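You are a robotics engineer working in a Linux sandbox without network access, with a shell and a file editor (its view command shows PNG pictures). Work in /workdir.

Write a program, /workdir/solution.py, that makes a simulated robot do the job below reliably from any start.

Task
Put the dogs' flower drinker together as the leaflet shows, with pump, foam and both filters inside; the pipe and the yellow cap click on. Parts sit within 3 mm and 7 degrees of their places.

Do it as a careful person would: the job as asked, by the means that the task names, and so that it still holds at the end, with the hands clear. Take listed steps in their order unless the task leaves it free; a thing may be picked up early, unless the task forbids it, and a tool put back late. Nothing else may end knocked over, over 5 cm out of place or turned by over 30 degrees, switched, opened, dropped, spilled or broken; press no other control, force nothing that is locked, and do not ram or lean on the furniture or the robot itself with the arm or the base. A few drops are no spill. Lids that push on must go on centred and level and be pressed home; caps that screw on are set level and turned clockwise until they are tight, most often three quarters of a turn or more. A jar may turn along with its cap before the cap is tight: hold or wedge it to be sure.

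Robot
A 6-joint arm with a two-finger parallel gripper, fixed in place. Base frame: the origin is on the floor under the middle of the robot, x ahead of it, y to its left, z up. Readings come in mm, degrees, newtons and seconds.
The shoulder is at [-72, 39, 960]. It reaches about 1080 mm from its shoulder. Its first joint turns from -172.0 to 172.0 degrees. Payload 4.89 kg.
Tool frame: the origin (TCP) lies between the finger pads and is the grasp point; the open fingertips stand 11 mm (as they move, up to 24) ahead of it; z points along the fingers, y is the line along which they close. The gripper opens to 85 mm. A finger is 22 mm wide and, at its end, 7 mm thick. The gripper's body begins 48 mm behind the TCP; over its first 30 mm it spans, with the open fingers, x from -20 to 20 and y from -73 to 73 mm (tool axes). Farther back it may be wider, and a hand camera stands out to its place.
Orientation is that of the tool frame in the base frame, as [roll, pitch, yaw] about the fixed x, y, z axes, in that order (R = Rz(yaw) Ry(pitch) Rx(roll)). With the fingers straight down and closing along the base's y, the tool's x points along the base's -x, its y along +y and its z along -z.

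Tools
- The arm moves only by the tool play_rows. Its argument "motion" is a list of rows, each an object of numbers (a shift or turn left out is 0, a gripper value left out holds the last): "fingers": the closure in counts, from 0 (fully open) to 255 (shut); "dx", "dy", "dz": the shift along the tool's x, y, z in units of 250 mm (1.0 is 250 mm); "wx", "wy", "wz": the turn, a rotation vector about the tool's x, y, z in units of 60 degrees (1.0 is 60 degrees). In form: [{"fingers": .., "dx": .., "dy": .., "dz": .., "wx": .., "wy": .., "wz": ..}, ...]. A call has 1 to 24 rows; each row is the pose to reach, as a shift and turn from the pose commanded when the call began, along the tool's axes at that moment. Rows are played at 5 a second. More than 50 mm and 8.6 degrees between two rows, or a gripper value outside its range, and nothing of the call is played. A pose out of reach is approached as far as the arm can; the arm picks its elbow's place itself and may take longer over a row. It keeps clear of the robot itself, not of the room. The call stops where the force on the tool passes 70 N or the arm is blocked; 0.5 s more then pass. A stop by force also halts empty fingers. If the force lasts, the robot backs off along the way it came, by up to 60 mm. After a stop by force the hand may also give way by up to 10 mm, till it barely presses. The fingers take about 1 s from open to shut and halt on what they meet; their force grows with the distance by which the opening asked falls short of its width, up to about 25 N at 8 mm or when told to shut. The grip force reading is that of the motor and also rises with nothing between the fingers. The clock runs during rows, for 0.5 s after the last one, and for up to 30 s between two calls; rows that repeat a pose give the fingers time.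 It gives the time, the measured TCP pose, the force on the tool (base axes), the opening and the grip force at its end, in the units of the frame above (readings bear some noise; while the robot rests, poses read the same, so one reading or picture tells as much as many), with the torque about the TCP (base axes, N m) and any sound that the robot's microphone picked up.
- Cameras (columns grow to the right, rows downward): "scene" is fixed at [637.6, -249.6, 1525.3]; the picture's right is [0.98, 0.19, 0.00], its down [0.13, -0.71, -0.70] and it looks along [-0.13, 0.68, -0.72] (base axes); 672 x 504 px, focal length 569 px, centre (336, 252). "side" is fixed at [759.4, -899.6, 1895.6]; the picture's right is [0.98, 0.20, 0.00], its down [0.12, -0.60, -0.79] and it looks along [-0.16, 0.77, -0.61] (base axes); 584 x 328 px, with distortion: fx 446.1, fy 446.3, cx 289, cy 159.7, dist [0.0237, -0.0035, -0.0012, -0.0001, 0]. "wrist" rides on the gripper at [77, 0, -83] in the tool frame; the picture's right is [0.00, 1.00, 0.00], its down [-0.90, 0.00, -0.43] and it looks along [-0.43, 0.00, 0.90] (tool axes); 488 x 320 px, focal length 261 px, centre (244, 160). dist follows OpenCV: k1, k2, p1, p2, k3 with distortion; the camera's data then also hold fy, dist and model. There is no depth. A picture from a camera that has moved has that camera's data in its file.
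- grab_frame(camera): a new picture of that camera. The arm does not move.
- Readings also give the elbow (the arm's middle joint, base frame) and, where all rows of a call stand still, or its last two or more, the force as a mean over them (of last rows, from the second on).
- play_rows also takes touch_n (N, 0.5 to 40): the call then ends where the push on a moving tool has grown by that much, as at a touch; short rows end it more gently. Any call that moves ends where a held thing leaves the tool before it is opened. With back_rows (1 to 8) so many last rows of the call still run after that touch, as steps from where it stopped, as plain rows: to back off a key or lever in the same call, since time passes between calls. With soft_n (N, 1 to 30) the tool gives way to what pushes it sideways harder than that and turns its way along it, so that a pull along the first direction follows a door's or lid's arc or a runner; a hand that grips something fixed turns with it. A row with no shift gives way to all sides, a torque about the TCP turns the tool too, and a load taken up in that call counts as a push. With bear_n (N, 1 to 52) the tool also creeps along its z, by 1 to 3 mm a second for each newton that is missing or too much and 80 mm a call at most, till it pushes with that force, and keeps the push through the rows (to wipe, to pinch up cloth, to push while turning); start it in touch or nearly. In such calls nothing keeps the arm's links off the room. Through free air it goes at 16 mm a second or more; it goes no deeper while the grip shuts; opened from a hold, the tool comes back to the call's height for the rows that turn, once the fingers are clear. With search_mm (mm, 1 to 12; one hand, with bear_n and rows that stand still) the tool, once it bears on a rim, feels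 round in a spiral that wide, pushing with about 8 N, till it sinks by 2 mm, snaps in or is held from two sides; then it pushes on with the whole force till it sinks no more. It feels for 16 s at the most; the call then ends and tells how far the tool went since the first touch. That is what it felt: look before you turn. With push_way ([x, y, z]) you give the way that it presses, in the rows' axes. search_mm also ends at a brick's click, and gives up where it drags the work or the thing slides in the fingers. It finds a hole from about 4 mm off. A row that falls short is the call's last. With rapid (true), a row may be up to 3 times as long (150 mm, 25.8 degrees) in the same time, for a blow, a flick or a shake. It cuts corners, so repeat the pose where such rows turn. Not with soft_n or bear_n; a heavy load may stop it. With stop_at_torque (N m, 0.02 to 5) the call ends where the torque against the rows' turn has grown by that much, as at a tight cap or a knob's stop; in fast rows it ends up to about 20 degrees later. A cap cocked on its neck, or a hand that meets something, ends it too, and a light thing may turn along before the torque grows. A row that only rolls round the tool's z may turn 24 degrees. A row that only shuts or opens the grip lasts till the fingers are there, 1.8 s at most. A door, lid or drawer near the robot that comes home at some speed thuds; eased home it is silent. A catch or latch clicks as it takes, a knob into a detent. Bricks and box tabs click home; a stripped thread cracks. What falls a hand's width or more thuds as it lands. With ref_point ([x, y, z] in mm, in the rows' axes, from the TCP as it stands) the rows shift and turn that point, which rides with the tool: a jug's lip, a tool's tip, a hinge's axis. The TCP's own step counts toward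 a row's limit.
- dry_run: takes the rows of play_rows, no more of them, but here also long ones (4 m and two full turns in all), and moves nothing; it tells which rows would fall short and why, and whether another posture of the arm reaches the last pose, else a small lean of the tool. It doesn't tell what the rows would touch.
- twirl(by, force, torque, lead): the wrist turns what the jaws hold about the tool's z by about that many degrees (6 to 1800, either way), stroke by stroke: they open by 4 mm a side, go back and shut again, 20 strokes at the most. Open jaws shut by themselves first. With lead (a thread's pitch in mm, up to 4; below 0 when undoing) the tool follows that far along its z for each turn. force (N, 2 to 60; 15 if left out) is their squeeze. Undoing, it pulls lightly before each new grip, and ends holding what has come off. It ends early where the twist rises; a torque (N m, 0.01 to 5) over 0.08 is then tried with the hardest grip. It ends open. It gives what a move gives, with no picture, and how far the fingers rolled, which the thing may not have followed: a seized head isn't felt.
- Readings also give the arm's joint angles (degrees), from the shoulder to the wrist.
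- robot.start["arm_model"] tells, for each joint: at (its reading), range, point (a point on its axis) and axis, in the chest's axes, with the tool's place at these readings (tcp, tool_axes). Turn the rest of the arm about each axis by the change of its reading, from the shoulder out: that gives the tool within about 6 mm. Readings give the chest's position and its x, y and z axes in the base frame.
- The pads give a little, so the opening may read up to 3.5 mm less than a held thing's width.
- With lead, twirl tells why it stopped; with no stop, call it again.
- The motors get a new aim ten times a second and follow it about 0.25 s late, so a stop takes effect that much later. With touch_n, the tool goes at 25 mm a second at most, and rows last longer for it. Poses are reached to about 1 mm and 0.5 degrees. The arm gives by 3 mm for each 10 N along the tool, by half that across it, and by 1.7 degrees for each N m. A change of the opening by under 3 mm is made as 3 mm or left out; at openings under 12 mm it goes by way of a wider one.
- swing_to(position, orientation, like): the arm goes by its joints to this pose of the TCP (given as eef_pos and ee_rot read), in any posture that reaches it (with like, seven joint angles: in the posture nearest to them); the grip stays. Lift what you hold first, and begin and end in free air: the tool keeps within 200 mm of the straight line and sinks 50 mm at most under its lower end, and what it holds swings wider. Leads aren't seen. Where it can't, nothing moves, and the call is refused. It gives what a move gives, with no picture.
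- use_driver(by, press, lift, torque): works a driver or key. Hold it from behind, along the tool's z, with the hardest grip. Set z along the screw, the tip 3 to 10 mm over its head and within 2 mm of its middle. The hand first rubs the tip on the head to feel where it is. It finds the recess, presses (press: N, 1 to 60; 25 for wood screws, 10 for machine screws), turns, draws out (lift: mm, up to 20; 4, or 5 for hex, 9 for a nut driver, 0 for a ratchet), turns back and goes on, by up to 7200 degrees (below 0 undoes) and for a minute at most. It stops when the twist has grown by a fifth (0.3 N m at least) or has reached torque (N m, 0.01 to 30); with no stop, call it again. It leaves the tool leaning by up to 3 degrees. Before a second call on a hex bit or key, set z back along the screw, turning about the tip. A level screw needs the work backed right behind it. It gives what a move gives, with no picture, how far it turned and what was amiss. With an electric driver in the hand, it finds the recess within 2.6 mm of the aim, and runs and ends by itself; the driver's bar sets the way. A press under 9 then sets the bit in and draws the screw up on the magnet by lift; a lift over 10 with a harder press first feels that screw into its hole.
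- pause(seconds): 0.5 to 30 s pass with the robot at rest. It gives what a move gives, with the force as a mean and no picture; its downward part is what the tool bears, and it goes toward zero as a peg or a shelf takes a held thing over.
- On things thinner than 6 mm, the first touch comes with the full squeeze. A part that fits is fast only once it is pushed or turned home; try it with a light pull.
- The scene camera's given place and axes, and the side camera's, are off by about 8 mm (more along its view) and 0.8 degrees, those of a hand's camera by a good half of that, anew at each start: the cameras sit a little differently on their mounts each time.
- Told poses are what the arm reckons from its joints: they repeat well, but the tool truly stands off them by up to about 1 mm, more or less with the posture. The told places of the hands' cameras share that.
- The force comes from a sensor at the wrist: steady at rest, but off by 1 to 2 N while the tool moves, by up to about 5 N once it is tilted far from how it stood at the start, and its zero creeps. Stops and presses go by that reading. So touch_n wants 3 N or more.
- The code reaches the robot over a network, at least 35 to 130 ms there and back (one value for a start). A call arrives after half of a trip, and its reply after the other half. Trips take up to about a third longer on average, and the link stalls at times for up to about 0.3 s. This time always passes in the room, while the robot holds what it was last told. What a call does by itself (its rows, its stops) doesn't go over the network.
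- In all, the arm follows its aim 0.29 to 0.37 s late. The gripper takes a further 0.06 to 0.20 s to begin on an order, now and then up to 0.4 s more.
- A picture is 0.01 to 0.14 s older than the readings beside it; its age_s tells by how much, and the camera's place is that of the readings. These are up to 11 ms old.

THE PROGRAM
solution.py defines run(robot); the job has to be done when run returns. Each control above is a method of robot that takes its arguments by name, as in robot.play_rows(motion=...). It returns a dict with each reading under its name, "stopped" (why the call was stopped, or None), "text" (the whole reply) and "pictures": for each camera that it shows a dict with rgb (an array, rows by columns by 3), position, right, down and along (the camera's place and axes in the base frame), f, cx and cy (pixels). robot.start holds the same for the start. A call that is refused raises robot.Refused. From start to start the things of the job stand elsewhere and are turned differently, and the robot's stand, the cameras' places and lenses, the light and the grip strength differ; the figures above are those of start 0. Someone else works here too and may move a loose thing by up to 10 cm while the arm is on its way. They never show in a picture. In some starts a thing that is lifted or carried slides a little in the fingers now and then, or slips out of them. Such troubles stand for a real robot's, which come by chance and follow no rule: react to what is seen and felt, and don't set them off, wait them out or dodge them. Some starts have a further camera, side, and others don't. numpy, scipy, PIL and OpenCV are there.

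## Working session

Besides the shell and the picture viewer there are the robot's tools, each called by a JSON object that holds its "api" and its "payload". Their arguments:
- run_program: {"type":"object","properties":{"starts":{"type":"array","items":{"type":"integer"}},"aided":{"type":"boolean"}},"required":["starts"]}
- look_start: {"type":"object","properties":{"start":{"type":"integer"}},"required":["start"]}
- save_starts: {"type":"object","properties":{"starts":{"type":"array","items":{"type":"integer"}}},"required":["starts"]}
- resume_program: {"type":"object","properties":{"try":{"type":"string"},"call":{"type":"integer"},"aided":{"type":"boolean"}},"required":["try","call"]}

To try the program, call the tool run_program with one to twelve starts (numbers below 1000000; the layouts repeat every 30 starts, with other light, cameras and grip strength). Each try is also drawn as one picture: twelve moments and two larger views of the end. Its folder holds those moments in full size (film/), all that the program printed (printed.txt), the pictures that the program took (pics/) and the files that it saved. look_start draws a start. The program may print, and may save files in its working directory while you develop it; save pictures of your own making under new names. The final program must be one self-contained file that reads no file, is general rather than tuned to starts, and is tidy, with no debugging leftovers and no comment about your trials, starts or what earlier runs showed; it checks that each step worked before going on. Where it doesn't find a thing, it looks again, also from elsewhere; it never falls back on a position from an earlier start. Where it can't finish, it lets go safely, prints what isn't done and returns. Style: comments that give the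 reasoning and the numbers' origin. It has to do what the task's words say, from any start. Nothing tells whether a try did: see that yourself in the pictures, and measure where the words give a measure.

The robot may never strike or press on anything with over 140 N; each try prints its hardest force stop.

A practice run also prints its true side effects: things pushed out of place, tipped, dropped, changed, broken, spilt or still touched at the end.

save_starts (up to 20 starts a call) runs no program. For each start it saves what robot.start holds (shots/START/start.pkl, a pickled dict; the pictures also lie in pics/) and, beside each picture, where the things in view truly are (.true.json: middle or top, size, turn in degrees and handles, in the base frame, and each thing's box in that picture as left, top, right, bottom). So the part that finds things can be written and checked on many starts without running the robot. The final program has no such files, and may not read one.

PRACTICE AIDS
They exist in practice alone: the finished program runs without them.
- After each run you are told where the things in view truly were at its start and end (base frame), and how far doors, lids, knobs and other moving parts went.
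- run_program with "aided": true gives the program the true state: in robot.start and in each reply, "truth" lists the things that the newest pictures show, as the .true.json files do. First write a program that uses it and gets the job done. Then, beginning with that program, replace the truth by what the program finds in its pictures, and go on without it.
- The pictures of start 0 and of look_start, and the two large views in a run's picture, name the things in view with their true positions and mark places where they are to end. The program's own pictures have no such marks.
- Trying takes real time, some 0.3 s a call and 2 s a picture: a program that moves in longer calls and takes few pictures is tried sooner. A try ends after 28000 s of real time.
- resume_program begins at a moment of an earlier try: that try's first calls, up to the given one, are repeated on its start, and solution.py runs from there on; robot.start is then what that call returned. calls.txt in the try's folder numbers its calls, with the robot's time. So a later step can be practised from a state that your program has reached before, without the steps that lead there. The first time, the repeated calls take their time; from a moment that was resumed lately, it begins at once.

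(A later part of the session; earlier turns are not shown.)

```bash
cd /workdir; pkill -f ev_col; cat src/10_geometry.py src/20_shapes.py
```

```text
"""Puts the dogs' flower drinker together, in the leaflet's order: foam, pump, pipe, pan, both filters,
deck, daisy and cap.

The fixed cameras find the basin. Views from all round it then measure its place and the true mount of
the hand camera, which does all the rest: a shape's known edges are fitted to its pictures, good to
about 1 mm. Each part is found, gripped, looked at in the fingers, lowered by touch and looked at in
its seat. Where a step fails, the hand is emptied and the part is looked for anew.
"""

import contextlib
import functools
import itertools

import cv2
import numpy as np
from scipy.ndimage import gaussian_filter1d, percentile_filter
from scipy.spatial.transform import Rotation


# ------------------------------------------------------------------------------------------------
# Poses are 4 x 4 matrices; lengths are in mm and angles in degrees.
# ------------------------------------------------------------------------------------------------

def pose(xyz=(0, 0, 0), yaw=0.0, pitch=0.0, roll=0.0):
    T = np.eye(4)
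    T[:3, :3] = Rotation.from_euler("xyz", (roll, pitch, yaw), degrees=True).as_matrix()
    T[:3, 3] = xyz
    return T


def inverse(T):
    return np.linalg.inv(T)


def apply(T, points):
    return np.asarray(points, float) @ T[:3, :3].T + T[:3, 3]


def shifted(T, by):
    """The pose moved along the base's axes."""
    T = T.copy()
    T[:3, 3] += by
    return T


def raised(T, height):
    return shifted(T, (0, 0, height))


def from_twist(twist):
    """A pose from a shift and a rotation vector."""
    T = np.eye(4)
    T[:3, :3] = Rotation.from_rotvec(twist[3:], degrees=True).as_matrix()
    T[:3, 3] = twist[:3]
    return T


def to_twist(T):
    return np.r_[T[:3, 3], Rotation.from_matrix(T[:3, :3]).as_rotvec(degrees=True)]


def gap(A, B):
    """Distance and angle between two poses."""
    twist = to_twist(inverse(A) @ B)
    return np.linalg.norm(twist[:3]), np.linalg.norm(twist[3:])


def wrap(angle, period=360.0):
    return (angle + period / 2) % period - period / 2


def bearing(vector):
    return np.degrees(np.arctan2(vector[1], vector[0]))


def towards(angle):
    return np.array([np.cos(np.radians(angle)), np.sin(np.radians(angle)), 0.0])


def tilt(T):
    return np.degrees(np.arccos(np.clip(T[2, 2], -1, 1)))


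FINGERS_DOWN = pose(pitch=180)


def hand(xyz, heading, lean=0.0, roll=0.0):
    """A tool pose. The hand camera looks along `heading`; `lean` swings the fingers that way."""
    return pose(xyz, heading, -lean, roll) @ FINGERS_DOWN


def backed_off(T, distance):
    """Where a hand comes from to reach a pose: from above, but in the plane midway between its fingers."""
    up = np.array([0, 0, 1.0]) - T[2, 1] * T[:3, 1]
    return shifted(T, distance * up / np.linalg.norm(up))


def hand_angles(T):
    """Heading, lean and roll of a tool pose."""
    roll, pitch, yaw = Rotation.from_matrix((T @ FINGERS_DOWN)[:3, :3]).as_euler("xyz", degrees=True)
    return np.array([yaw, -pitch, roll])


# ------------------------------------------------------------------------------------------------
# Shapes. Each thing is a set of edges, which the cameras fit, and of convex solids, which hide
# edges and stand in the hand's way. The sizes are measured on the parts. A thing's origin lies
# in the middle of its underside, and its x runs along the basin's length.
# ------------------------------------------------------------------------------------------------

CLEAR, FAINT = 1.0, 0.25    # how surely an edge shows: outlines always, creases in some light only


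def stroke(a, b, trust=CLEAR, lighter=0, spacing=3.0):
    """Rows of point, tangent, trust and lighter side (+1 left, seen from above; 0 either)."""
    a, b = np.array(a, float), np.array(b, float)
    length = np.linalg.norm(b - a)
    count = max(2, round(length / spacing))
    along = (np.arange(count)[:, None] + 1.0) / (count + 1)
    return np.c_[a + (b - a) * along, np.tile([*(b - a) / length, trust, lighter], (count, 1))]


def arc(radius, z, trust=CLEAR, lighter=0, centre=(0, 0), span=(0, 360), count=24):
    t = np.radians(span[0] + (span[1] - span[0]) * (np.arange(count) + 0.5) / count)
    return np.c_[centre[0] + radius * np.cos(t), centre[1] + radius * np.sin(t), np.full(count, z),
                 -np.sin(t), np.cos(t), np.tile([0, trust, lighter], (count, 1))]


CORNERS = np.array([(1, 1), (-1, 1), (-1, -1), (1, -1)])


def oblong(a, b, z, trust=CLEAR, lighter=0, x=0.0, corner=0.0, spacing=3.0):
    """A level rectangle of half sides a and b, counter-clockwise, so its left is its inside."""
    rows = []
    for i, (start, end) in enumerate(zip(CORNERS, np.roll(CORNERS, -1, 0))):
        inset = (end - start) / 2 * corner
        rows.append(stroke([*start * (a, b) + inset + (x, 0), z], [*end * (a, b) - inset + (x, 0), z],
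                           trust, lighter, spacing))
        if corner:
            centre = start * (a - corner, b - corner) + (x, 0)
            rows.append(arc(corner, z, trust, lighter, centre, (90 * i, 90 * i + 90), 3))
    return np.vstack(rows)


def box_edges(a, b, z0, z1):
    """The twelve edges of a box; those of its underside lie in its shadow."""
    return [oblong(a, b, z1), oblong(a, b, z0, 0.4)] + [stroke([*c, z0], [*c, z1]) for c in CORNERS * (a, b)]


def solid(planes):
    """A convex solid is a table of 18 planes (outward normal and offset), filled up by repeats."""
    return np.resize(planes, (18, 4)).astype(float)


def block(x0, x1, y0, y1, z0, z1, cuts=()):
    return solid([*np.c_[np.vstack([np.eye(3), -np.eye(3)]), [x1, y1, z1, -x0, -y0, -z0]], *cuts])


def slab(a, b, z0, z1, corner):
    return block(-a, a, -b, b, z0, z1, [(*c / np.sqrt(2), 0, (a + b) / np.sqrt(2) - 0.46 * corner) for c in CORNERS])


def post(radius, z0, z1, x=0.0, y=0.0):
    t = np.arange(16) * np.pi / 8
    sides = np.c_[np.cos(t), np.sin(t), 0 * t, radius * np.cos(np.pi / 16) + x * np.cos(t) + y * np.sin(t)]
    return solid([*sides, (0, 0, 1, z1), (0, 0, -1, -z0)])


def walls(a, b, thick, z0, z1):
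    """Four walls round an opening of half sides a and b."""
    A, B = a + thick, b + thick
    return [block(a, A, -B, B, z0, z1), block(-A, -a, -B, B, z0, z1),
            block(-a, a, b, B, z0, z1), block(-a, a, -B, -b, z0, z1)]


def placed_solids(solids, T):
    """The solids of a thing at pose T, in the frame that T is given in."""
    return list(np.asarray(solids) @ np.block([[T[:3, :3].T, (T[:3, 3] @ T[:3, :3])[:, None]], [0, 0, 0, 1]]))


def within(points, solids, distance):
    """Those solids that may come within a distance of the box round the points."""
    table, low, high = np.reshape(solids, (-1, 18, 4)), points.min(0), points.max(0)
    apart = table[..., :3] @ (low + high) / 2 - abs(table[..., :3]) @ (high - low) / 2 - table[..., 3]
    return table[apart.max(1) < distance]


def hidden(points, eye, solids):
    """Which points a solid hides from the eye; solids shrink by 0.3 mm, so as to show their own edges."""
    table = within(np.vstack([points, eye]), solids, 0)
    normals = table[..., :3].reshape(-1, 3).T
    room, rate = table[..., 3].ravel() - 0.3 - points @ normals, (eye - points) @ normals
    t = room / np.where(rate == 0, 1e-9, rate)
    enters = np.where(rate < 0, t, 0).reshape(len(points), len(table), 18)
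    leaves = np.where(rate >= 0, t, 1).reshape(enters.shape)
    return (enters.max(2).clip(0) < leaves.min(2).clip(None, 1)).any(1)


def clearance(points, solids, enough=30.0):
    """The least distance of the points from the solids, at least, and up to `enough`; below 0 inside one."""
    return min(((s[:, :3] @ points.T - s[:, 3:]).max(0).min() for s in within(points, solids, enough)), default=enough)


class Shape:
    def __init__(self, name, colour, size, core, symmetry, edges, solids, barrels=(), rests=(), flips=False, tint=0.7):
        self.name, self.colour, self.solids = name, colour, solids
        self.pure_colour = "pure black" if colour == "black" else colour    # away from its blurred edges
        self.size = np.array(size, float)
        self.middle = np.array([0, 0, size[2] / 2])
        self.reach = np.linalg.norm(self.size) / 2
        self.core = core            # a ring of this radius round the middle shows the thing's colour,
        self.tint = tint            # at least over this share
        self.symmetry = symmetry    # it looks the same after this turn; 0 if it is round
        turns = [pose(yaw=yaw) for yaw in range(0, 360, symmetry or 1)]
        self.likes = np.array(turns + [turn @ pose((0, 0, size[2]), roll=180) for turn in turns if flips])
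        self.edges = np.vstack(edges)
        self.barrels = barrels      # round walls (radius, z0, z1, x, trust), whose outline follows the eye
        self.points = np.vstack([self.edges[:, :3], self.edges[:, :3] * (1, 1, 0)])
        # The ways it can lie on a floor, each given by pitch and roll; the handiest comes first.
        self.rests = [self.grounded(pose(pitch=pitch, roll=roll)) for pitch, roll in rests or [(0, 0)]]

    def grounded(self, T):
        """Turned like T, with the middle over the origin and the lowest point at height 0."""
        T = shifted(T, -apply(T, self.middle))
        return raised(T, -apply(T, self.points)[:, 2].min())

    def outline(self, eye):
        """The edges that face an eye, given in the shape's own frame."""
        rows = [self.edges]
        for radius, z0, z1, x, trust in self.barrels:
            way = eye[:2] - (x, 0)
            half = np.degrees(np.arccos(min(1.0, radius / max(np.linalg.norm(way), 1e-6))))
            for angle in (bearing(way) + half, bearing(way) - half):
                foot = radius * towards(angle) + (x, 0, 0)
                rows.append(stroke(foot + (0, 0, z0), foot + (0, 0, z1), trust, spacing=2.0))
        rows = np.vstack(rows)
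        rows = rows[~hidden(rows[:, :3], eye, self.solids)]
        if self.colour == "black":      # black on black hardly shows
            rows[hidden(rows[:, :3], 2 * rows[:, :3] - eye, self.solids), 6] = FAINT
        return rows


def petal_tips():
    tip = arc(7.25, 10.7, centre=(22.2, 0), span=(-80, 80), count=7)
    turns = [pose(yaw=45 * k) for k in range(8)]
    return [np.c_[apply(T, tip[:, :3]), apply(T, tip[:, 3:6]), tip[:, 6:]] for T in turns]


def deck_slots():
    """Both sides of each of the ten dark slots."""
    return [stroke((x - 19 * way, y - 0.9 * way, 4.4), (x + 19 * way, y - 0.9 * way, 4.4), CLEAR, -1, 9)
            for x in (-54, 54) for y in range(-20, 21, 10) for way in (1, -1)]


BOX_RESTS = [(0, 0), (90, 0), (0, 90)]


def foam(width):
    """The foam narrows evenly in a grip."""
    return Shape("foam", "blue", (40, width, 30), 9, 180, box_edges(20, width / 2, 0, 30),
                 [block(-20, 20, -width / 2, width / 2, 0, 30)], rests=BOX_RESTS, flips=True)


FLOOR, FRAME_TOP, RIM = 8.0, 17.0, 62.0     # the basin's floor, the white frame on it, its rim
POCKET_FLOOR, DECK_TOP = 60.0, 78.0         # where the filters lie in the fitted pan; the fitted deck's top
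PUMP_X, FOAM_X, FILTER_X = -8.0, -57.7, 50.2    # middles of the pockets
TRAY_FLOOR, TRAY_RIM = 4.0, 12.0

# The lamps glare on the basin's floor, so less of it looks teal.
BASIN = Shape("basin", "teal", (180, 130, 62), 50, 360,
              [oblong(90, 65, RIM, corner=16, spacing=7), oblong(82.4, 57.4, RIM, lighter=-1, spacing=7),
               oblong(82.4, 57.4, FLOOR, FAINT, spacing=14),
               oblong(51.5, 22.3, FRAME_TOP, lighter=1, x=-30.7, spacing=5),
               oblong(24.5, 18.5, FRAME_TOP, lighter=-1, x=PUMP_X, spacing=5),
               oblong(20.5, 18.5, FRAME_TOP, lighter=-1, x=FOAM_X, spacing=5)],
              walls(82.4, 57.4, 7.6, 0, RIM) + [block(-83, 83, -58, 58, 0, FLOOR)], tint=0.4)
PUMP = Shape("pump", "black", (48, 36, 30), 9, 360,
             box_edges(24, 18, 0, 30) + [arc(3.4, 40, centre=(8, 0), count=12)],
             [block(-24, 24, -18, 18, 0, 30), post(4.3, 29, 38, 8)], [(4.3, 30, 38, 8, CLEAR)],
             rests=BOX_RESTS + [(-90, 0), (0, -90), (196, 0)])
FOAM = foam(36)
PIPE = Shape("pipe", "green", (21, 21, 80), 2, 0,
             [arc(10.4, 0), arc(10.4, 12, FAINT), arc(7, 72, FAINT, count=16), arc(3, 80, count=8)],
             [post(10.4, 0, 12), post(7, 0, 72), post(4.5, 0, 77)],
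             [(10.4, 0, 12, 0, CLEAR), (7, 12, 72, 0, CLEAR), (4.5, 72, 77, 0, CLEAR)],
             rests=[(93.2, 0), (0, 0)])     # it lies on its collar and its far end
PAN = Shape("pan", "white", (180, 130, 33), 25, 180,
            [oblong(90, 65, 20.2, corner=16, spacing=7), arc(16, 33.6, FAINT), arc(7.4, 33.6)]
            + [oblong(20.7, 25.7, 20.2, 0.5, x=x, spacing=5) for x in (-FILTER_X, FILTER_X)],
            [post(16, 19, 33.5), block(-29.5, 29.5, -65, 65, 8, 20), block(-78, 78, 25.7, 65, 8, 20),
             block(-78, 78, -65, -25.7, 8, 20), block(70.9, 90, -53, 53, 8, 20),
             block(-90, -70.9, -53, 53, 8, 20), block(-82, 82, -57, 57, 0, 6)],
            [(16, 20, 33, 0, FAINT)])
FILTER = Shape("filter", "black", (40, 50, 14), 11, 180,
               box_edges(19.7, 24.7, 1.2, 13.3), [block(-19.7, 19.7, -24.7, 24.7, 1.2, 13.3)],
               rests=BOX_RESTS, flips=True)
# A filter in its pocket ends flush and is as dark as the gap round it: only the pocket's outline shows.
FLUSH_FILTER = Shape("filter", "black", FILTER.size, 11, 180, [oblong(20.7, 25.7, 14.2)], FILTER.solids)
DECK = Shape("deck", "steel", (180, 130, 22), 35, 180,
             [oblong(90, 64.9, 4, corner=16, spacing=7), arc(22, 22.4, FAINT), arc(7.4, 22.4)] + deck_slots(),
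             [slab(90, 65, 0, 4, 16), post(22, 0, 22)], [(22, 4, 22, 0, FAINT)])
RING = Shape("daisy", "white", (58, 58, 14), 16, 45,
             [arc(12, 14, FAINT), arc(7.3, 14), arc(7.3, 0)] + petal_tips(), [post(12, 0, 14), post(29, 0, 10)],
             rests=[(0, 0), (-67.5, 90), (180, 0)])     # on edge, it stands on two petals
CAP = Shape("cap", "yellow", (23, 23, 17), 4, 0,
            [arc(11.6, 0.4, 0.5), arc(11.6, 10.4), arc(9.1, 15.5), arc(7.3, 0, 0.5)],
            [post(11.6, 0, 10.4), post(9.1, 0, 15.5)], [(11.6, 0, 10.4, 0, CLEAR)],
            rests=[(0, 0), (90, 0), (180, 0)])
TRAY = Shape("tray", "brown", (280, 310, 12), 120, 180,
             [oblong(139, 153, TRAY_RIM, lighter=-1, corner=7, spacing=12)],
             walls(136, 151, 4, 0, TRAY_RIM) + [block(-138, 138, -153, 153, 0, TRAY_FLOOR)],
             tint=0.4)      # the parts cover much of it
PEG = post(4, 0, 16, 91, -90)       # stands in the tray that holds the pipe
# An A3 board that leans back by 27 degrees; the solid takes in its stand.
LEAFLET = Shape("leaflet", "white", (135, 420, 265), 40, 360,
                [stroke((-67, y, 0), (67, y, 265), spacing=12) for y in (-210, 210)]
                + [stroke((x, -210, z), (x, 210, z), spacing=12) for x, z in ((-67, 0), (67, 265))],
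                [block(-67, 130, -210, 210, 0, 265, [(-0.892, 0, 0.451, 60)])])


def tip_ahead(opening):
    """How far the fingertips stand ahead of the TCP: they swing on 57 mm links, 11 to 24.5 mm."""
    return np.sqrt(57.15 ** 2 - (opening / 2 - 5) ** 2) - 32.5


def finger_solids(opening):
    """What hides things from the hand camera, in the tool frame: two fingers and their links."""
    tip, half = tip_ahead(opening), opening / 2
    return [block(-12.5, 12.5, half - 1, half + 10, tip - 40, tip + 1.5),
            block(-12.5, 12.5, -half - 10, 1 - half, tip - 40, tip + 1.5),
            block(-9, 9, half, half + 20, tip - 40, tip - 8), block(-9, 9, -half - 20, -half, tip - 40, tip - 8),
            block(-21, 21, half, 80, -120, tip - 37), block(-21, 21, -80, -half, -120, tip - 37),
            block(-21, 21, -80, 80, -120, -46)]


def skin(x0, x1, y0, y1, z0, z1, spacing):
    """Points on the faces of a box."""
    axes = [np.linspace(a, b, int(np.ceil((b - a) / spacing)) + 1) for a, b in ((x0, x1), (y0, y1), (z0, z1))]
    points = np.stack(np.meshgrid(*axes), -1).reshape(-1, 3)
    return points[((points == (x0, y0, z0)) | (points == (x1, y1, z1))).any(1)]


@functools.cache
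def finger_points(opening):
    """Both fingers, which thicken toward their links."""
    tip, half = tip_ahead(opening), opening / 2
    one = np.vstack([skin(-11, 11, half, half + 7.5, tip - 12, tip, 4),
                     skin(-11, 11, half, half + 14, tip - 28, tip - 18, 6),
                     skin(-14, 14, half, half + 24, tip - 42, tip - 35, 7),
                     skin(-18, 18, half, half + 31, -48, max(-47, tip - 50), 8)])
    return np.vstack([one, one * (1, -1, 1)])


# The gripper's body, the wrist behind it and the camera.
BODY = np.vstack([skin(-20, 20, -73, 73, -78, -48, 13), skin(-54, 54, -54, 54, -200, -88, 19),
                  skin(50, 105, -35, 35, -110, -65, 18)])
```

```bash
cd /workdir; cat src/30_vision.py src/50_arm.py
```

```text
# ------------------------------------------------------------------------------------------------
# Seeing: colour tells where a thing may be, and its edges tell exactly where it is.
# ------------------------------------------------------------------------------------------------

class Camera:
    """What is learnt about a camera at this start."""

    def __init__(self):
        self.correction = np.eye(4)     # from its told place to its true one
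        self.gain = None                # evens out its brightness and colour cast


class Picture:
    def __init__(self, data, camera, fingers=()):
        self.camera, self.fingers = camera, list(fingers)
        self.rgb = np.asarray(data["rgb"], np.float32)
        # The told centre counts from the picture's corner, array indices from a pixel's middle.
        self.f, self.centre = data["f"], np.array([data["cx"], data["cy"]]) - 0.5
        if "dist" in data:
            K = np.array([[self.f, 0, self.centre[0]], [0, data.get("fy", self.f), self.centre[1]], [0, 0, 1]])
            self.rgb = cv2.undistort(self.rgb, K, np.asarray(data["dist"], float))
        self.soft = cv2.GaussianBlur(self.rgb, (0, 0), 1.0)
        self.extent = np.array(self.rgb.shape[1::-1])
        self.told = pose(data["position"])
        self.told[:3, :3] = Rotation.from_matrix(np.c_[data["right"], data["down"], data["along"]]).as_matrix()
        self._edge_distance, self._masks = None, {}
        if camera.gain is None:     # the brightest third of a picture is mostly table
            self.balance(self.soft[self.soft[..., 1] >= np.percentile(self.soft[..., 1], 65)])

    def balance(self, table):
        """Evens out the camera's colours by pixels of the table top, whose beige is known."""
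        tone = np.log(table + 6)
        cast = np.median(tone - tone[:, 1:2], 0) - (0.01, 0, -0.13)
        self.camera.gain = 165 * np.exp(-cast - np.percentile(tone[:, 1], 85))      # 165 where it is not shaded
        self._masks = {}

    @property
    def place(self):
        return self.told @ self.camera.correction

    def project(self, points):
        place = self.place
        q = (points - place[:3, 3]) @ place[:3, :3]
        return q[..., :2] / np.maximum(q[..., 2:], 1.0) * self.f + self.centre

    def inside(self, pixels, border=3):
        return ((pixels >= border) & (pixels < self.extent - 1 - border)).all(-1)

    def index(self, pixels):
        """Row and column of the nearest pixel."""
        whole = np.rint(pixels).clip(0, self.extent - 1).astype(int)
        return whole[..., 1], whole[..., 0]

    def shows(self, colour, pixels):
        if colour not in self._masks:
            self._masks[colour] = has_colour(colour, self.soft * self.camera.gain)
        return self._masks[colour][self.index(pixels)]

    def covers(self, solids, pixels):
        """Which pixels look at one of the solids."""
        far = 3000 * np.c_[(pixels - self.centre) / self.f, np.ones(len(pixels))]
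        return hidden(apply(self.place, far), self.place[:3, 3], solids)

    def inward(self, shape, T, pixels, normals):
        """For edge pixels, steps of a pixel and a half toward the shape's middle."""
        return 1.5 * normals * np.sign(((self.project(apply(T, shape.middle)) - pixels) * normals).sum(1))[:, None]

    def pixel_size(self, point):
        return np.linalg.norm(point - self.place[:3, 3]) / self.f

    def edge_distance(self):
        """For each of eight edge directions, every pixel's distance from such an edge."""
        if self._edge_distance is None:
            dx, dy = cv2.Sobel(self.soft, -1, 1, 0), cv2.Sobel(self.soft, -1, 0, 1)
            best = (dx * dx + dy * dy).argmax(2)[..., None]
            dx, dy = (np.take_along_axis(d, best, 2)[..., 0] for d in (dx, dy))
            # Sobel gives eight times the slope; grain stays under 2.5 grey levels a pixel.
            edge = cv2.Canny(dx.astype(np.int16), dy.astype(np.int16), 20, 36, L2gradient=True) > 0
            angle = np.degrees(np.arctan2(dy, dx))
            self._edge_distance = np.array([
                cv2.distanceTransform((~edge | (abs(wrap(angle - 22.5 * k, 180)) > 24)).astype(np.uint8),
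                                      cv2.DIST_L2, 3) for k in range(8)])
        return self._edge_distance

    def edges_of(self, shape, T, solids=()):
        """The shape's edge rows that this picture shows, with their pixels and left normals."""
        eye = self.place[:3, 3]
        rows = shape.outline(apply(inverse(T), eye))
        points = apply(T, rows[:, :3])
        pixels = self.project(points)
        along = self.project(points + 0.1 * rows[:, 3:6] @ T[:3, :3].T) - pixels
        normals = along[:, ::-1] * (1, -1) / (np.linalg.norm(along, axis=1, keepdims=True) + 1e-9)
        shown = self.inside(pixels) & ~hidden(points, eye, self.fingers + list(solids))
        share = rows[shown, 6].sum() / max(rows[:, 6].sum(), 1e-6)
        return rows[shown], pixels[shown], normals[shown], share

    def nearest_edges(self, pixels, normals, lighter, reach, colour, inward):
        """How far along each normal the likeliest edge lies (pixels), and its slope.

        An edge that has the thing's colour on its inner side is likelier to be the thing's own."""
        steps = np.arange(-reach - 2, reach + 2.01, 0.25)
        line = pixels[:, None] + steps[:, None] * normals[:, None]
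        profile = 0
        for aside in (-1, 0, 1):
            at = (line + aside * (normals[:, ::-1] * (1, -1))[:, None]).astype(np.float32)
            profile += cv2.remap(self.rgb, at[..., 0], at[..., 1], cv2.INTER_CUBIC, borderMode=cv2.BORDER_REPLICATE)
        rise = gaussian_filter1d(profile / 3, 2.0, axis=1, order=1) * 4
        slope = np.linalg.norm(rise, axis=2)
        before, here, after = slope[:, :-2], slope[:, 1:-1], slope[:, 2:]
        peak = (here > before) & (here >= after) & (abs(steps[1:-1]) <= reach)
        peak &= rise[:, 1:-1, 0] * lighter[:, None] >= 0     # red parts white from teal best
        own = self.shows(colour, line[:, 1:-1] + 1.3 * inward[:, None]) | (lighter != 0)[:, None]
        merit = peak * np.minimum(here, 30) * np.exp(-(steps[1:-1] / reach) ** 2) * np.where(own, 1, 0.15)
        at = np.arange(len(pixels)), merit.argmax(1)
        a, b, c = before[at], here[at], after[at]
        offset = steps[1:-1][at[1]] + 0.125 * ((a - c) / np.minimum(a - 2 * b + c, -1e-6)).clip(-1, 1)
        return offset, b * (merit[at] > 0)


def surroundings(values):
    """For each pixel, the value that only a fifth of those within 75 pixels exceed."""
    return cv2.resize(percentile_filter(values[::8, ::8], 80, size=19), values.shape[::-1])


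def has_colour(name, rgb):
    """Loose tests on ratios of red, green and blue, which shade leaves alone."""
    r, g, b = np.moveaxis(np.log(rgb + 6.0), -1, 0)
    # Sunlight warms patches of the table by up to 0.25. There a grey thing is still less warm than the
    # tray round it by 0.15, or darker than the white pan round it by more than any shade (a factor of 2.5).
    limit = (surroundings((r - b) * (r - g < 0.25)) - 0.14).clip(0.1, 0.3)      # without the red carpet
    limit[g < surroundings(g) - np.log(2.5)] = 0.27
    grey = (r - b > -0.25) & (r - b < limit.clip(0.2)) & (abs(g - (r + b) / 2) < 0.1)
    dark = (np.ptp(rgb, axis=-1) < 14) & (g < np.log(55))       # black that mirrors the basin's teal
    return {"teal": (g - r > 0.1) & (b - r > 0.1) & (b - g < 0.25),
            "blue": (b - r > 0.2) & (b - g > 0.12),
            "green": (g - r > 0.15) & (g - b > 0.25),
            "yellow": (g - b > 0.45) & (r - g > -0.05),
            "brown": (r - b > 0.15) & (r - g > 0.05),
            "black": (grey & (g < np.log(140))) | dark,
            "pure black": grey & (r - b < limit) & (g < np.log(125)),     # the table stays beige in the shade
            "white": grey & (g > np.log(70)),
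            "steel": grey}[name]


class Sighting:
    """A fitted pose; the shares of its edges that are in view, were found there, and have its colour."""

    def __init__(self, T=None, share=0.0, support=0.0, colour=0.0):
        self.T, self.share, self.support, self.colour = T, share, support, colour
        self.merit = support * min(1.0, colour) * min(1.0, share / 0.75)


def best_of(sightings):
    return max(sightings, key=lambda s: s.merit, default=Sighting())


# How far a thing may be from a guess of its pose: shifts (mm) and turns (degrees) about x, y, z.
LEVEL = np.array([20, 20, 0.02, 0.01, 0.01, 10])    # on a floor whose height is known
ROUGH = np.array([20, 20, 3, 1, 1, 10])             # on the table or in a tray
LEANING = np.array([20, 20, 3, 3, 3, 10])           # or on a tray's rim
LOOSE = np.array([20, 20, 10, 10, 10, 10])          # or anyhow
MOUNT = np.array([6, 6, 6, 0.6, 0.6, 0.6])          # the task's figures for a camera's mount


def match(picture, shape, T, solids, reach):
    """Pairs edge points of the shape with the picture's edges near them."""
    rows, pixels, normals, share = picture.edges_of(shape, T, solids)
    if len(rows) < 6:
        return None
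    inward = picture.inward(shape, T, pixels, normals)
    offset, slope = picture.nearest_edges(pixels, normals, rows[:, 7], reach, shape.colour, inward)
    return dict(picture=picture, points=rows[:, :3], targets=pixels + offset[:, None] * normals, normals=normals,
                weights=np.sqrt(rows[:, 6]) * ((slope - 2.5) / 12).clip(0, 1), trust=rows[:, 6], share=share,
                found=(abs(offset) < 0.8) & (slope > 4),
                coloured=picture.shows(shape.colour, pixels + inward))


def adjust(matches, T, guess, spread, frame, scale, camera=None):
    """Robust Gauss-Newton steps for the pose (and the camera's mount) that puts the points on their edges."""
    back = inverse(frame)
    for _ in range(4):
        offsets = [to_twist(back @ T @ inverse(guess) @ frame)] + ([to_twist(camera.correction)] if camera else [])
        firmness = 1 / (np.r_[spread, MOUNT] if camera else spread) ** 2
        H, pull = np.diag(firmness), firmness * np.concatenate(offsets)
        for m in matches:
            picture, normals, place = m["picture"], m["normals"], m["picture"].place
            points = apply(T, m["points"])
            q = apply(inverse(place), points)
            miss = ((picture.project(points) - m["targets"]) * normals).sum(1)
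            g = np.c_[normals, -(normals * q[:, :2]).sum(1) / q[:, 2]] * picture.f / q[:, 2:]
            h = g @ place[:3, :3].T @ frame[:3, :3]
            J = np.c_[h, np.radians(np.cross(apply(back, points), h))]
            if camera:
                J = np.c_[J, -g, -np.radians(np.cross(q, g))]
            w = m["weights"] / (1 + (miss / scale) ** 2)
            H, pull = H + (J.T * w) @ J, pull + (J.T * w) @ miss
        step = -np.linalg.solve(H, pull)
        T = frame @ from_twist(step[:6]) @ back @ T
        if camera:
            camera.correction = camera.correction @ from_twist(step[6:])
    return T


def fit(shape, guess, pictures, spread=LEVEL, solids=(), reaches=(3, 2, 1.5), frame=None, camera=None, T=None):
    """Draws a shape from a guess onto the pictures' edges; `spread` is meant in the axes of `frame`."""
    frame = pose(apply(guess, shape.middle)) if frame is None else frame
    T = guess if T is None else T
    for reach in (*reaches, None):
        matches = [m for m in (match(p, shape, T, solids, reach or 1.5) for p in pictures) if m]
        if not matches:
            return Sighting(T)
        if reach:
            T = adjust(matches, T, guess, spread, frame, reach / 3, camera)
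    trust, found, colour = (np.concatenate([m[key] for m in matches]) for key in ("trust", "found", "coloured"))
    return Sighting(T, max(m["share"] for m in matches), trust @ found / trust.sum(), colour.mean() / shape.tint)


def track(shape, place, pictures, solids):
    """Fits a thing that stands on the table, and may have been pushed by some 15 mm and 10 degrees."""
    def near(T, spread):
        return fit(shape, place, pictures, spread, solids, (4, 3, 2, 1.5), T=T)

    best = near(place, LEVEL)
    if best.support < 0.85 and best.share > 0.3:
        pushes = itertools.product((0, -7, 7, -14, 14), (0, -7, 7, -14, 14), (0, -4, 4, -8, 8))
        pushed = max((near(place @ pose((x, y, 0), yaw), LEVEL) for x, y, yaw in pushes), key=lambda s: s.support)
        best = pushed if pushed.support > best.support + 0.08 else best
    # In a grazing view, the millimetre by which the arm is off its told pose already shows.
    return best if best.support > 0.7 else max(best, near(best.T, ROUGH), key=lambda s: s.support)


def coloured(picture, shape, middles):
    """For places of the shape's middle: the share of its core that has its colour."""
    ring = shape.core * np.array([towards(a) for a in range(0, 360, 45)])
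    pixels = picture.project(np.asarray(middles)[..., None, :] + ring)
    return (picture.shows(shape.pure_colour, pixels) & picture.inside(pixels, 0)).mean(-1)


def candidates(picture, shape, rest, radius, solids=(), swing=180, count=6):
    """Poses worth a fit: the pose `rest`, moved by up to `radius` and turned about the upright."""
    middle = apply(rest, shape.middle)
    step = max(1.3 * picture.pixel_size(middle), shape.reach / 35)
    axis = np.arange(-radius, radius + 1e-6, step)
    shifts = np.stack(np.meshgrid(axis, axis, [0.0]), -1).reshape(-1, 3)
    shifts = shifts[np.linalg.norm(shifts, axis=1) <= radius]
    shifts = shifts[coloured(picture, shape, middle + shifts) >= 0.85 * shape.tint]
    period = shape.symmetry if tilt(rest) < 5 else 360
    turn_step = np.degrees(1.4 * step / shape.reach)
    yaws = np.arange(-1, 1, turn_step / min(swing, period / 2)) * min(swing, period / 2) if period else [0]
    distance, found = picture.edge_distance(), []
    # Within a tile the same edges show, and run the same way.
    tile_of = np.rint(shifts[:, :2] / max(100, 1.5 * shape.reach)) @ (1, 1000)
    for tile in np.unique(tile_of):
        near = shifts[tile_of == tile]
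        centre = near.mean(0)
        slack = step / picture.pixel_size(middle + centre)
        for yaw in yaws:
            T = pose(middle + centre, yaw) @ pose(-middle) @ rest
            rows, here, normals, share = picture.edges_of(shape, T, solids)
            if share < 0.3:
                continue
            way = np.rint(np.degrees(np.arctan2(normals[:, 1], normals[:, 0])) / 22.5).astype(int) % 8
            points, inward, best = apply(T, rows[:, :3]), picture.inward(shape, T, here, normals), near - centre
            for points_tried, kept in ((14, 25), (90, 2)):      # a few points weed out most places
                few = np.unique(np.linspace(0, len(rows) - 1, points_tried).astype(int))
                pixels = picture.project(points[few] + best[:, None])
                merit = np.exp(-0.5 * (distance[(way[few], *picture.index(pixels))] / slack) ** 2) @ rows[few, 6]
                merit *= picture.shows(shape.colour, pixels + inward[few]).mean(1) / rows[few, 6].sum()
                order = np.argsort(-merit)[:kept]
                best, merit = best[order], merit[order]
            found += [(m, shifted(T, shift)) for m, shift in zip(merit, best)]
    chosen = []
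    for merit, T in sorted(found, key=lambda pair: -pair[0]):
        if merit < 0.25 * shape.tint or len(chosen) == count:
            break
        if all(mismatch(shape, T, other) > 2.5 * step for other in chosen):
            chosen.append(T)
    return chosen


def aligned(shape, T, like):
    """Of all the poses that look like T, the one that is turned least against `like`."""
    R = T[:3, :3].T @ like[:3, :3]
    yaw = np.degrees(np.arctan2(R[1, 0] - R[0, 1], R[0, 0] + R[1, 1]))
    return T @ pose(yaw=yaw - wrap(yaw, shape.symmetry) if shape.symmetry else yaw)


def mismatch(shape, A, B):
    """About how far the shape's farthest point moves between two poses."""
    B = aligned(shape, B, A)
    return np.linalg.norm(apply(A, shape.middle) - apply(B, shape.middle)) + np.radians(gap(A, B)[1]) * shape.reach


def label_contrast(picture, T):
    """How much lighter the brightest spots are where a pump at T bears its white "5V" than its top."""
    def lightness(x0, x1):
        grid = np.stack(np.meshgrid(np.linspace(x0, x1, 12), np.linspace(-5, 5, 7), [30.0]), -1).reshape(-1, 3)
        return picture.rgb[picture.index(picture.project(apply(T, grid)))].mean(1)
    return (np.percentile(lightness(-19, -3), 85) + 10) / (np.median(lightness(-22, 22)) + 10)


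def detect(picture, shape, rest, radius, solids=(), spread=LEVEL, swing=180, count=6):
    """All sightings of a shape within `radius` of the pose `rest`."""
    return [fit(shape, T, [picture], spread, solids, (4, 2.5, 1.5))
            for T in candidates(picture, shape, rest, radius, solids, swing, count)]
# ------------------------------------------------------------------------------------------------
# The arm
# ------------------------------------------------------------------------------------------------

class Failed(Exception):
    """A step did not work out; the text says why."""


class Missing(Failed):
    """A thing was not found, however it was looked for."""


class Kinematics:
    """The arm as robot.start describes it, to tell beforehand which poses it reaches."""

    def __init__(self, start):
        model = start["arm_model"]
        self.used = [i for i, axis in enumerate(model["axis"]) if np.any(axis)]
        chest = pose(start["chest position"])
        chest[:3, :3] = np.transpose(start["chest axes"])
        self.home = np.array(model["at"])[self.used]
        self.limits = np.array(model["range"])[self.used]
        self.points = apply(chest, np.array(model["point"])[self.used])
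        self.axes = np.array(model["axis"])[self.used] @ chest[:3, :3].T
        tool = pose(model["tcp"])
        tool[:3, :3] = np.transpose(model["tool_axes"])
        self.tool = chest @ tool
        # The model is good to 6 mm, and near the stretched elbow that is worth many degrees.
        self.margin = np.array([3, 3, 18, 3, 3, 4])

    def azimuth(self, point):
        return bearing(point - self.points[0])

    def outward(self, point, radius):
        """How far a point lies outside a circle round the first joint, as a vector."""
        return (np.linalg.norm((point - self.points[0])[:2]) - radius) * towards(self.azimuth(point))

    def forward(self, q):
        """The tool's pose, and each joint's point and axis."""
        turns = Rotation.from_rotvec(self.axes * (q - self.home)[:, None], degrees=True).as_matrix()
        R, t, points, axes = np.eye(3), np.zeros(3), [], []
        for turn, point, axis in zip(turns, self.points, self.axes):
            points.append(R @ point + t)
            axes.append(R @ axis)
            R, t = R @ turn, t + R @ (point - turn @ point)
        T = np.eye(4)
        T[:3, :3], T[:3, 3] = R @ self.tool[:3, :3], apply(self.tool, (0, 0, 0)) @ R.T + t
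        return T, np.array(points), np.array(axes)

    def solve(self, T):
        """The joint angles for a tool pose in the posture of the start, or None."""
        q = self.home.copy()
        q[0] += wrap(self.azimuth(T[:3, 3]) - self.azimuth(self.tool[:3, 3]))
        q[5] += q[0] - self.home[0] - hand_angles(T)[0] + hand_angles(self.tool)[0]
        for _ in range(30):
            now, points, axes = self.forward(q)
            turn = Rotation.from_matrix(T[:3, :3] @ now[:3, :3].T).as_rotvec()
            error = np.r_[(T[:3, 3] - now[:3, 3]) / 300, turn]
            if np.abs(error).max() < 1e-3:
                q[5] = wrap(q[5])
                inside = (q > self.limits[:, 0] + self.margin) & (q < self.limits[:, 1] - self.margin)
                return q if inside.all() else None
            J = np.c_[np.cross(axes, now[:3, 3] - points) / 300, axes].T
            step = np.degrees(np.linalg.solve(J.T @ J + 1e-3 * np.eye(6), J.T @ error))
            q += step / max(1, np.abs(step).max() / 25)
        return None


OPEN = 85.0
LENS = np.array([77.0, 0.0, -83.0])         # the hand camera's place in the tool frame
SIGHT = np.array([-0.43, 0.0, 0.903])       # and the way it looks


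def counts(opening):
    """The finger order for an opening, from the openings read at these orders."""
    return float(np.interp(opening, (0, 1.5, 18.0, 35.3, 52.4, 68.5, 85.2), (255, 247, 200, 150, 100, 50, 0)))


class Arm:
    def __init__(self, robot):
        self.robot, self.kinematics = robot, Kinematics(robot.start)
        self.heard = ""
        self.note(robot.start)

    def note(self, reply, expected=None):
        roll, pitch, yaw = reply["ee_rot"]
        self.T = self.aim = pose(reply["eef_pos"], yaw, pitch, roll)
        self.joints = np.array(reply["joint angles"])[self.kinematics.used]
        self.opening, self.lift = reply["gripper_width"], reply["contact_force"][2]
        self.holds = reply["grasp_force"] > 3       # empty fingers read 0, the soft foam 8 N, hard things 30 N
        self.heard += str(reply.get("heard", ""))
        if expected is not None and not reply["stopped"]:
            # Rows count from the commanded pose, of which the arm leaves up to a quarter degree undone.
            turn = to_twist(inverse(self.T) @ expected)[3:]
            self.aim = self.T @ from_twist(np.r_[0, 0, 0, turn * min(1, 0.27 / (np.linalg.norm(turn) + 1e-9))])
        return reply.get("stopped")

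    def reaches(self, T, solids):
        """Whether the arm gets there, with the housings of its wrist joints (radius 60 mm) free."""
        q = self.kinematics.solve(T)
        if q is None:
            return False
        housings = np.vstack([self.kinematics.forward(q)[1][3:5], apply(T, (0, 0, -242))])
        return clearance(housings, solids, 80) >= 80

    def play(self, poses, opening=None, **options):
        """Goes through the poses; returns why it was stopped, or None."""
        for first in range(0, len(poses), 24):
            batch = poses[first:first + 24]
            rows = [dict(zip(("dx", "dy", "dz", "wx", "wy", "wz"),
                             (to_twist(inverse(self.aim) @ T) / (250, 250, 250, 60, 60, 60)).tolist()))
                    for T in batch]
            if opening is not None:
                rows[0]["fingers"] = counts(opening)
            try:
                stopped = self.note(self.robot.play_rows(motion=rows, **options), batch[-1])
            except self.robot.Refused as refusal:
                raise Failed(f"the arm refused a move ({refusal})") from refusal
            if stopped:
                return stopped
        return None

    def line(self, A, B, step=40.0):
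        """Poses from A to B. The hand turns the way that keeps the last joint within its range."""
        ends = []
        for T in (A, B):
            angles, q = hand_angles(T), self.kinematics.solve(T)
            q = self.joints if q is None else q
            angles[0] += 360 * round((q[0] - q[5] - angles[0]) / 360)
            ends.append(np.r_[T[:3, 3], angles])
        change = ends[1] - ends[0]
        count = int(max(np.linalg.norm(change[:3]) / step, np.abs(change[3:]).sum() / 7.5)) + 1
        return [hand(v[:3], *v[3:]) for v in ends[0] + np.arange(1, count + 1)[:, None] / count * change]

    def move(self, poses, opening=None, **options):
        """A move that is meant to meet nothing."""
        stopped = self.play(poses, opening, **options)
        if stopped:
            raise Failed(f"a move was {stopped}")

    def rise(self, height):
        self.move(self.line(self.aim, raised(self.aim, height), 12))

    def lower(self, goal, force):
        """Goes toward a pose until the tool meets something with that force."""
        return self.play(self.line(self.aim, goal, 5), touch_n=force)

    def press(self, force, seconds, **options):
        """Pushes straight down, then eases off again: the arm yields half a millimetre for each newton."""
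        idle, down = self.lift, self.T[:3, :3].T @ (0, 0, -1)
        self.play([self.aim] * round(5 * seconds), bear_n=force, push_way=down.tolist(), **options)
        for _ in range(3):
            if self.lift > idle + 3:
                self.play([raised(self.aim, 0.35 * (self.lift - idle))] * 2)

    def grip(self, opening):
        self.play([self.aim] * 2, opening)

    def steady(self):
        """Whether the fingers are at rest. At rest their opening reads the same within half a millimetre."""
        openings = [self.opening]
        for _ in range(2):
            self.play([self.aim])
            openings.append(self.opening)
        return np.ptp(openings) < 0.8

    def travel(self, goal, solids, load=np.empty((0, 3)), opening=None):
        """Goes to a pose just high enough to clear everything, so that a load that slips falls only a little."""
        points = np.vstack([finger_points(round(self.opening))[::7], finger_points(opening or 0)[::7], BODY, load])
        start, step = self.aim, 22 if len(load) else 32
        low = min(start[2, 3], goal[2, 3])
        # The second route leads by half the arm's reach, where it can turn the hand any way.
        inward = [shifted(T, -self.kinematics.outward(T[:3, 3], 600)) for T in (start, goal)]
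        for corners in ([start, goal], [start, *inward, goal]):
            way = [start] + [T for A, B in itertools.pairwise(corners) for T in self.line(A, B, step)]
            # A move that ends downward ends true sideways.
            least = [start[2, 3]] + [low] * (len(way) - 2) + [goal[2, 3] + 6]
            heights = np.array([self.headroom(T, z, points, solids) for T, z in zip(way, least)])
            apart = abs(np.subtract.outer(range(len(way)), range(len(way))))
            heights = (heights - step * (apart - 1).clip(0)).max(1)     # ramps instead of steps
            way = [raised(T, z - T[2, 3]) for T, z in zip(way, heights)]
            if all(self.reaches(T, solids) for T in way[1:]):
                if heights[0] > start[2, 3] + 1:
                    self.move(self.line(start, way[0], step / 2))
                return self.move(way[1:] + self.line(way[-1], goal, 22), opening)
        raise Failed("there is no free way")

    def headroom(self, T, least, points, solids):
        """The lowest height at which the hand may pass a place; the arm cuts corners by up to 15 mm."""
        passes = [raised(T, z - T[2, 3]) for z in least + np.arange(0, 400, 8)]
        free = list(itertools.dropwhile(lambda T: clearance(apply(T, points), solids) < 18, passes)) or passes[-1:]
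        return next((T for T in free[::3] if self.reaches(T, solids)), free[0])[2, 3]
```

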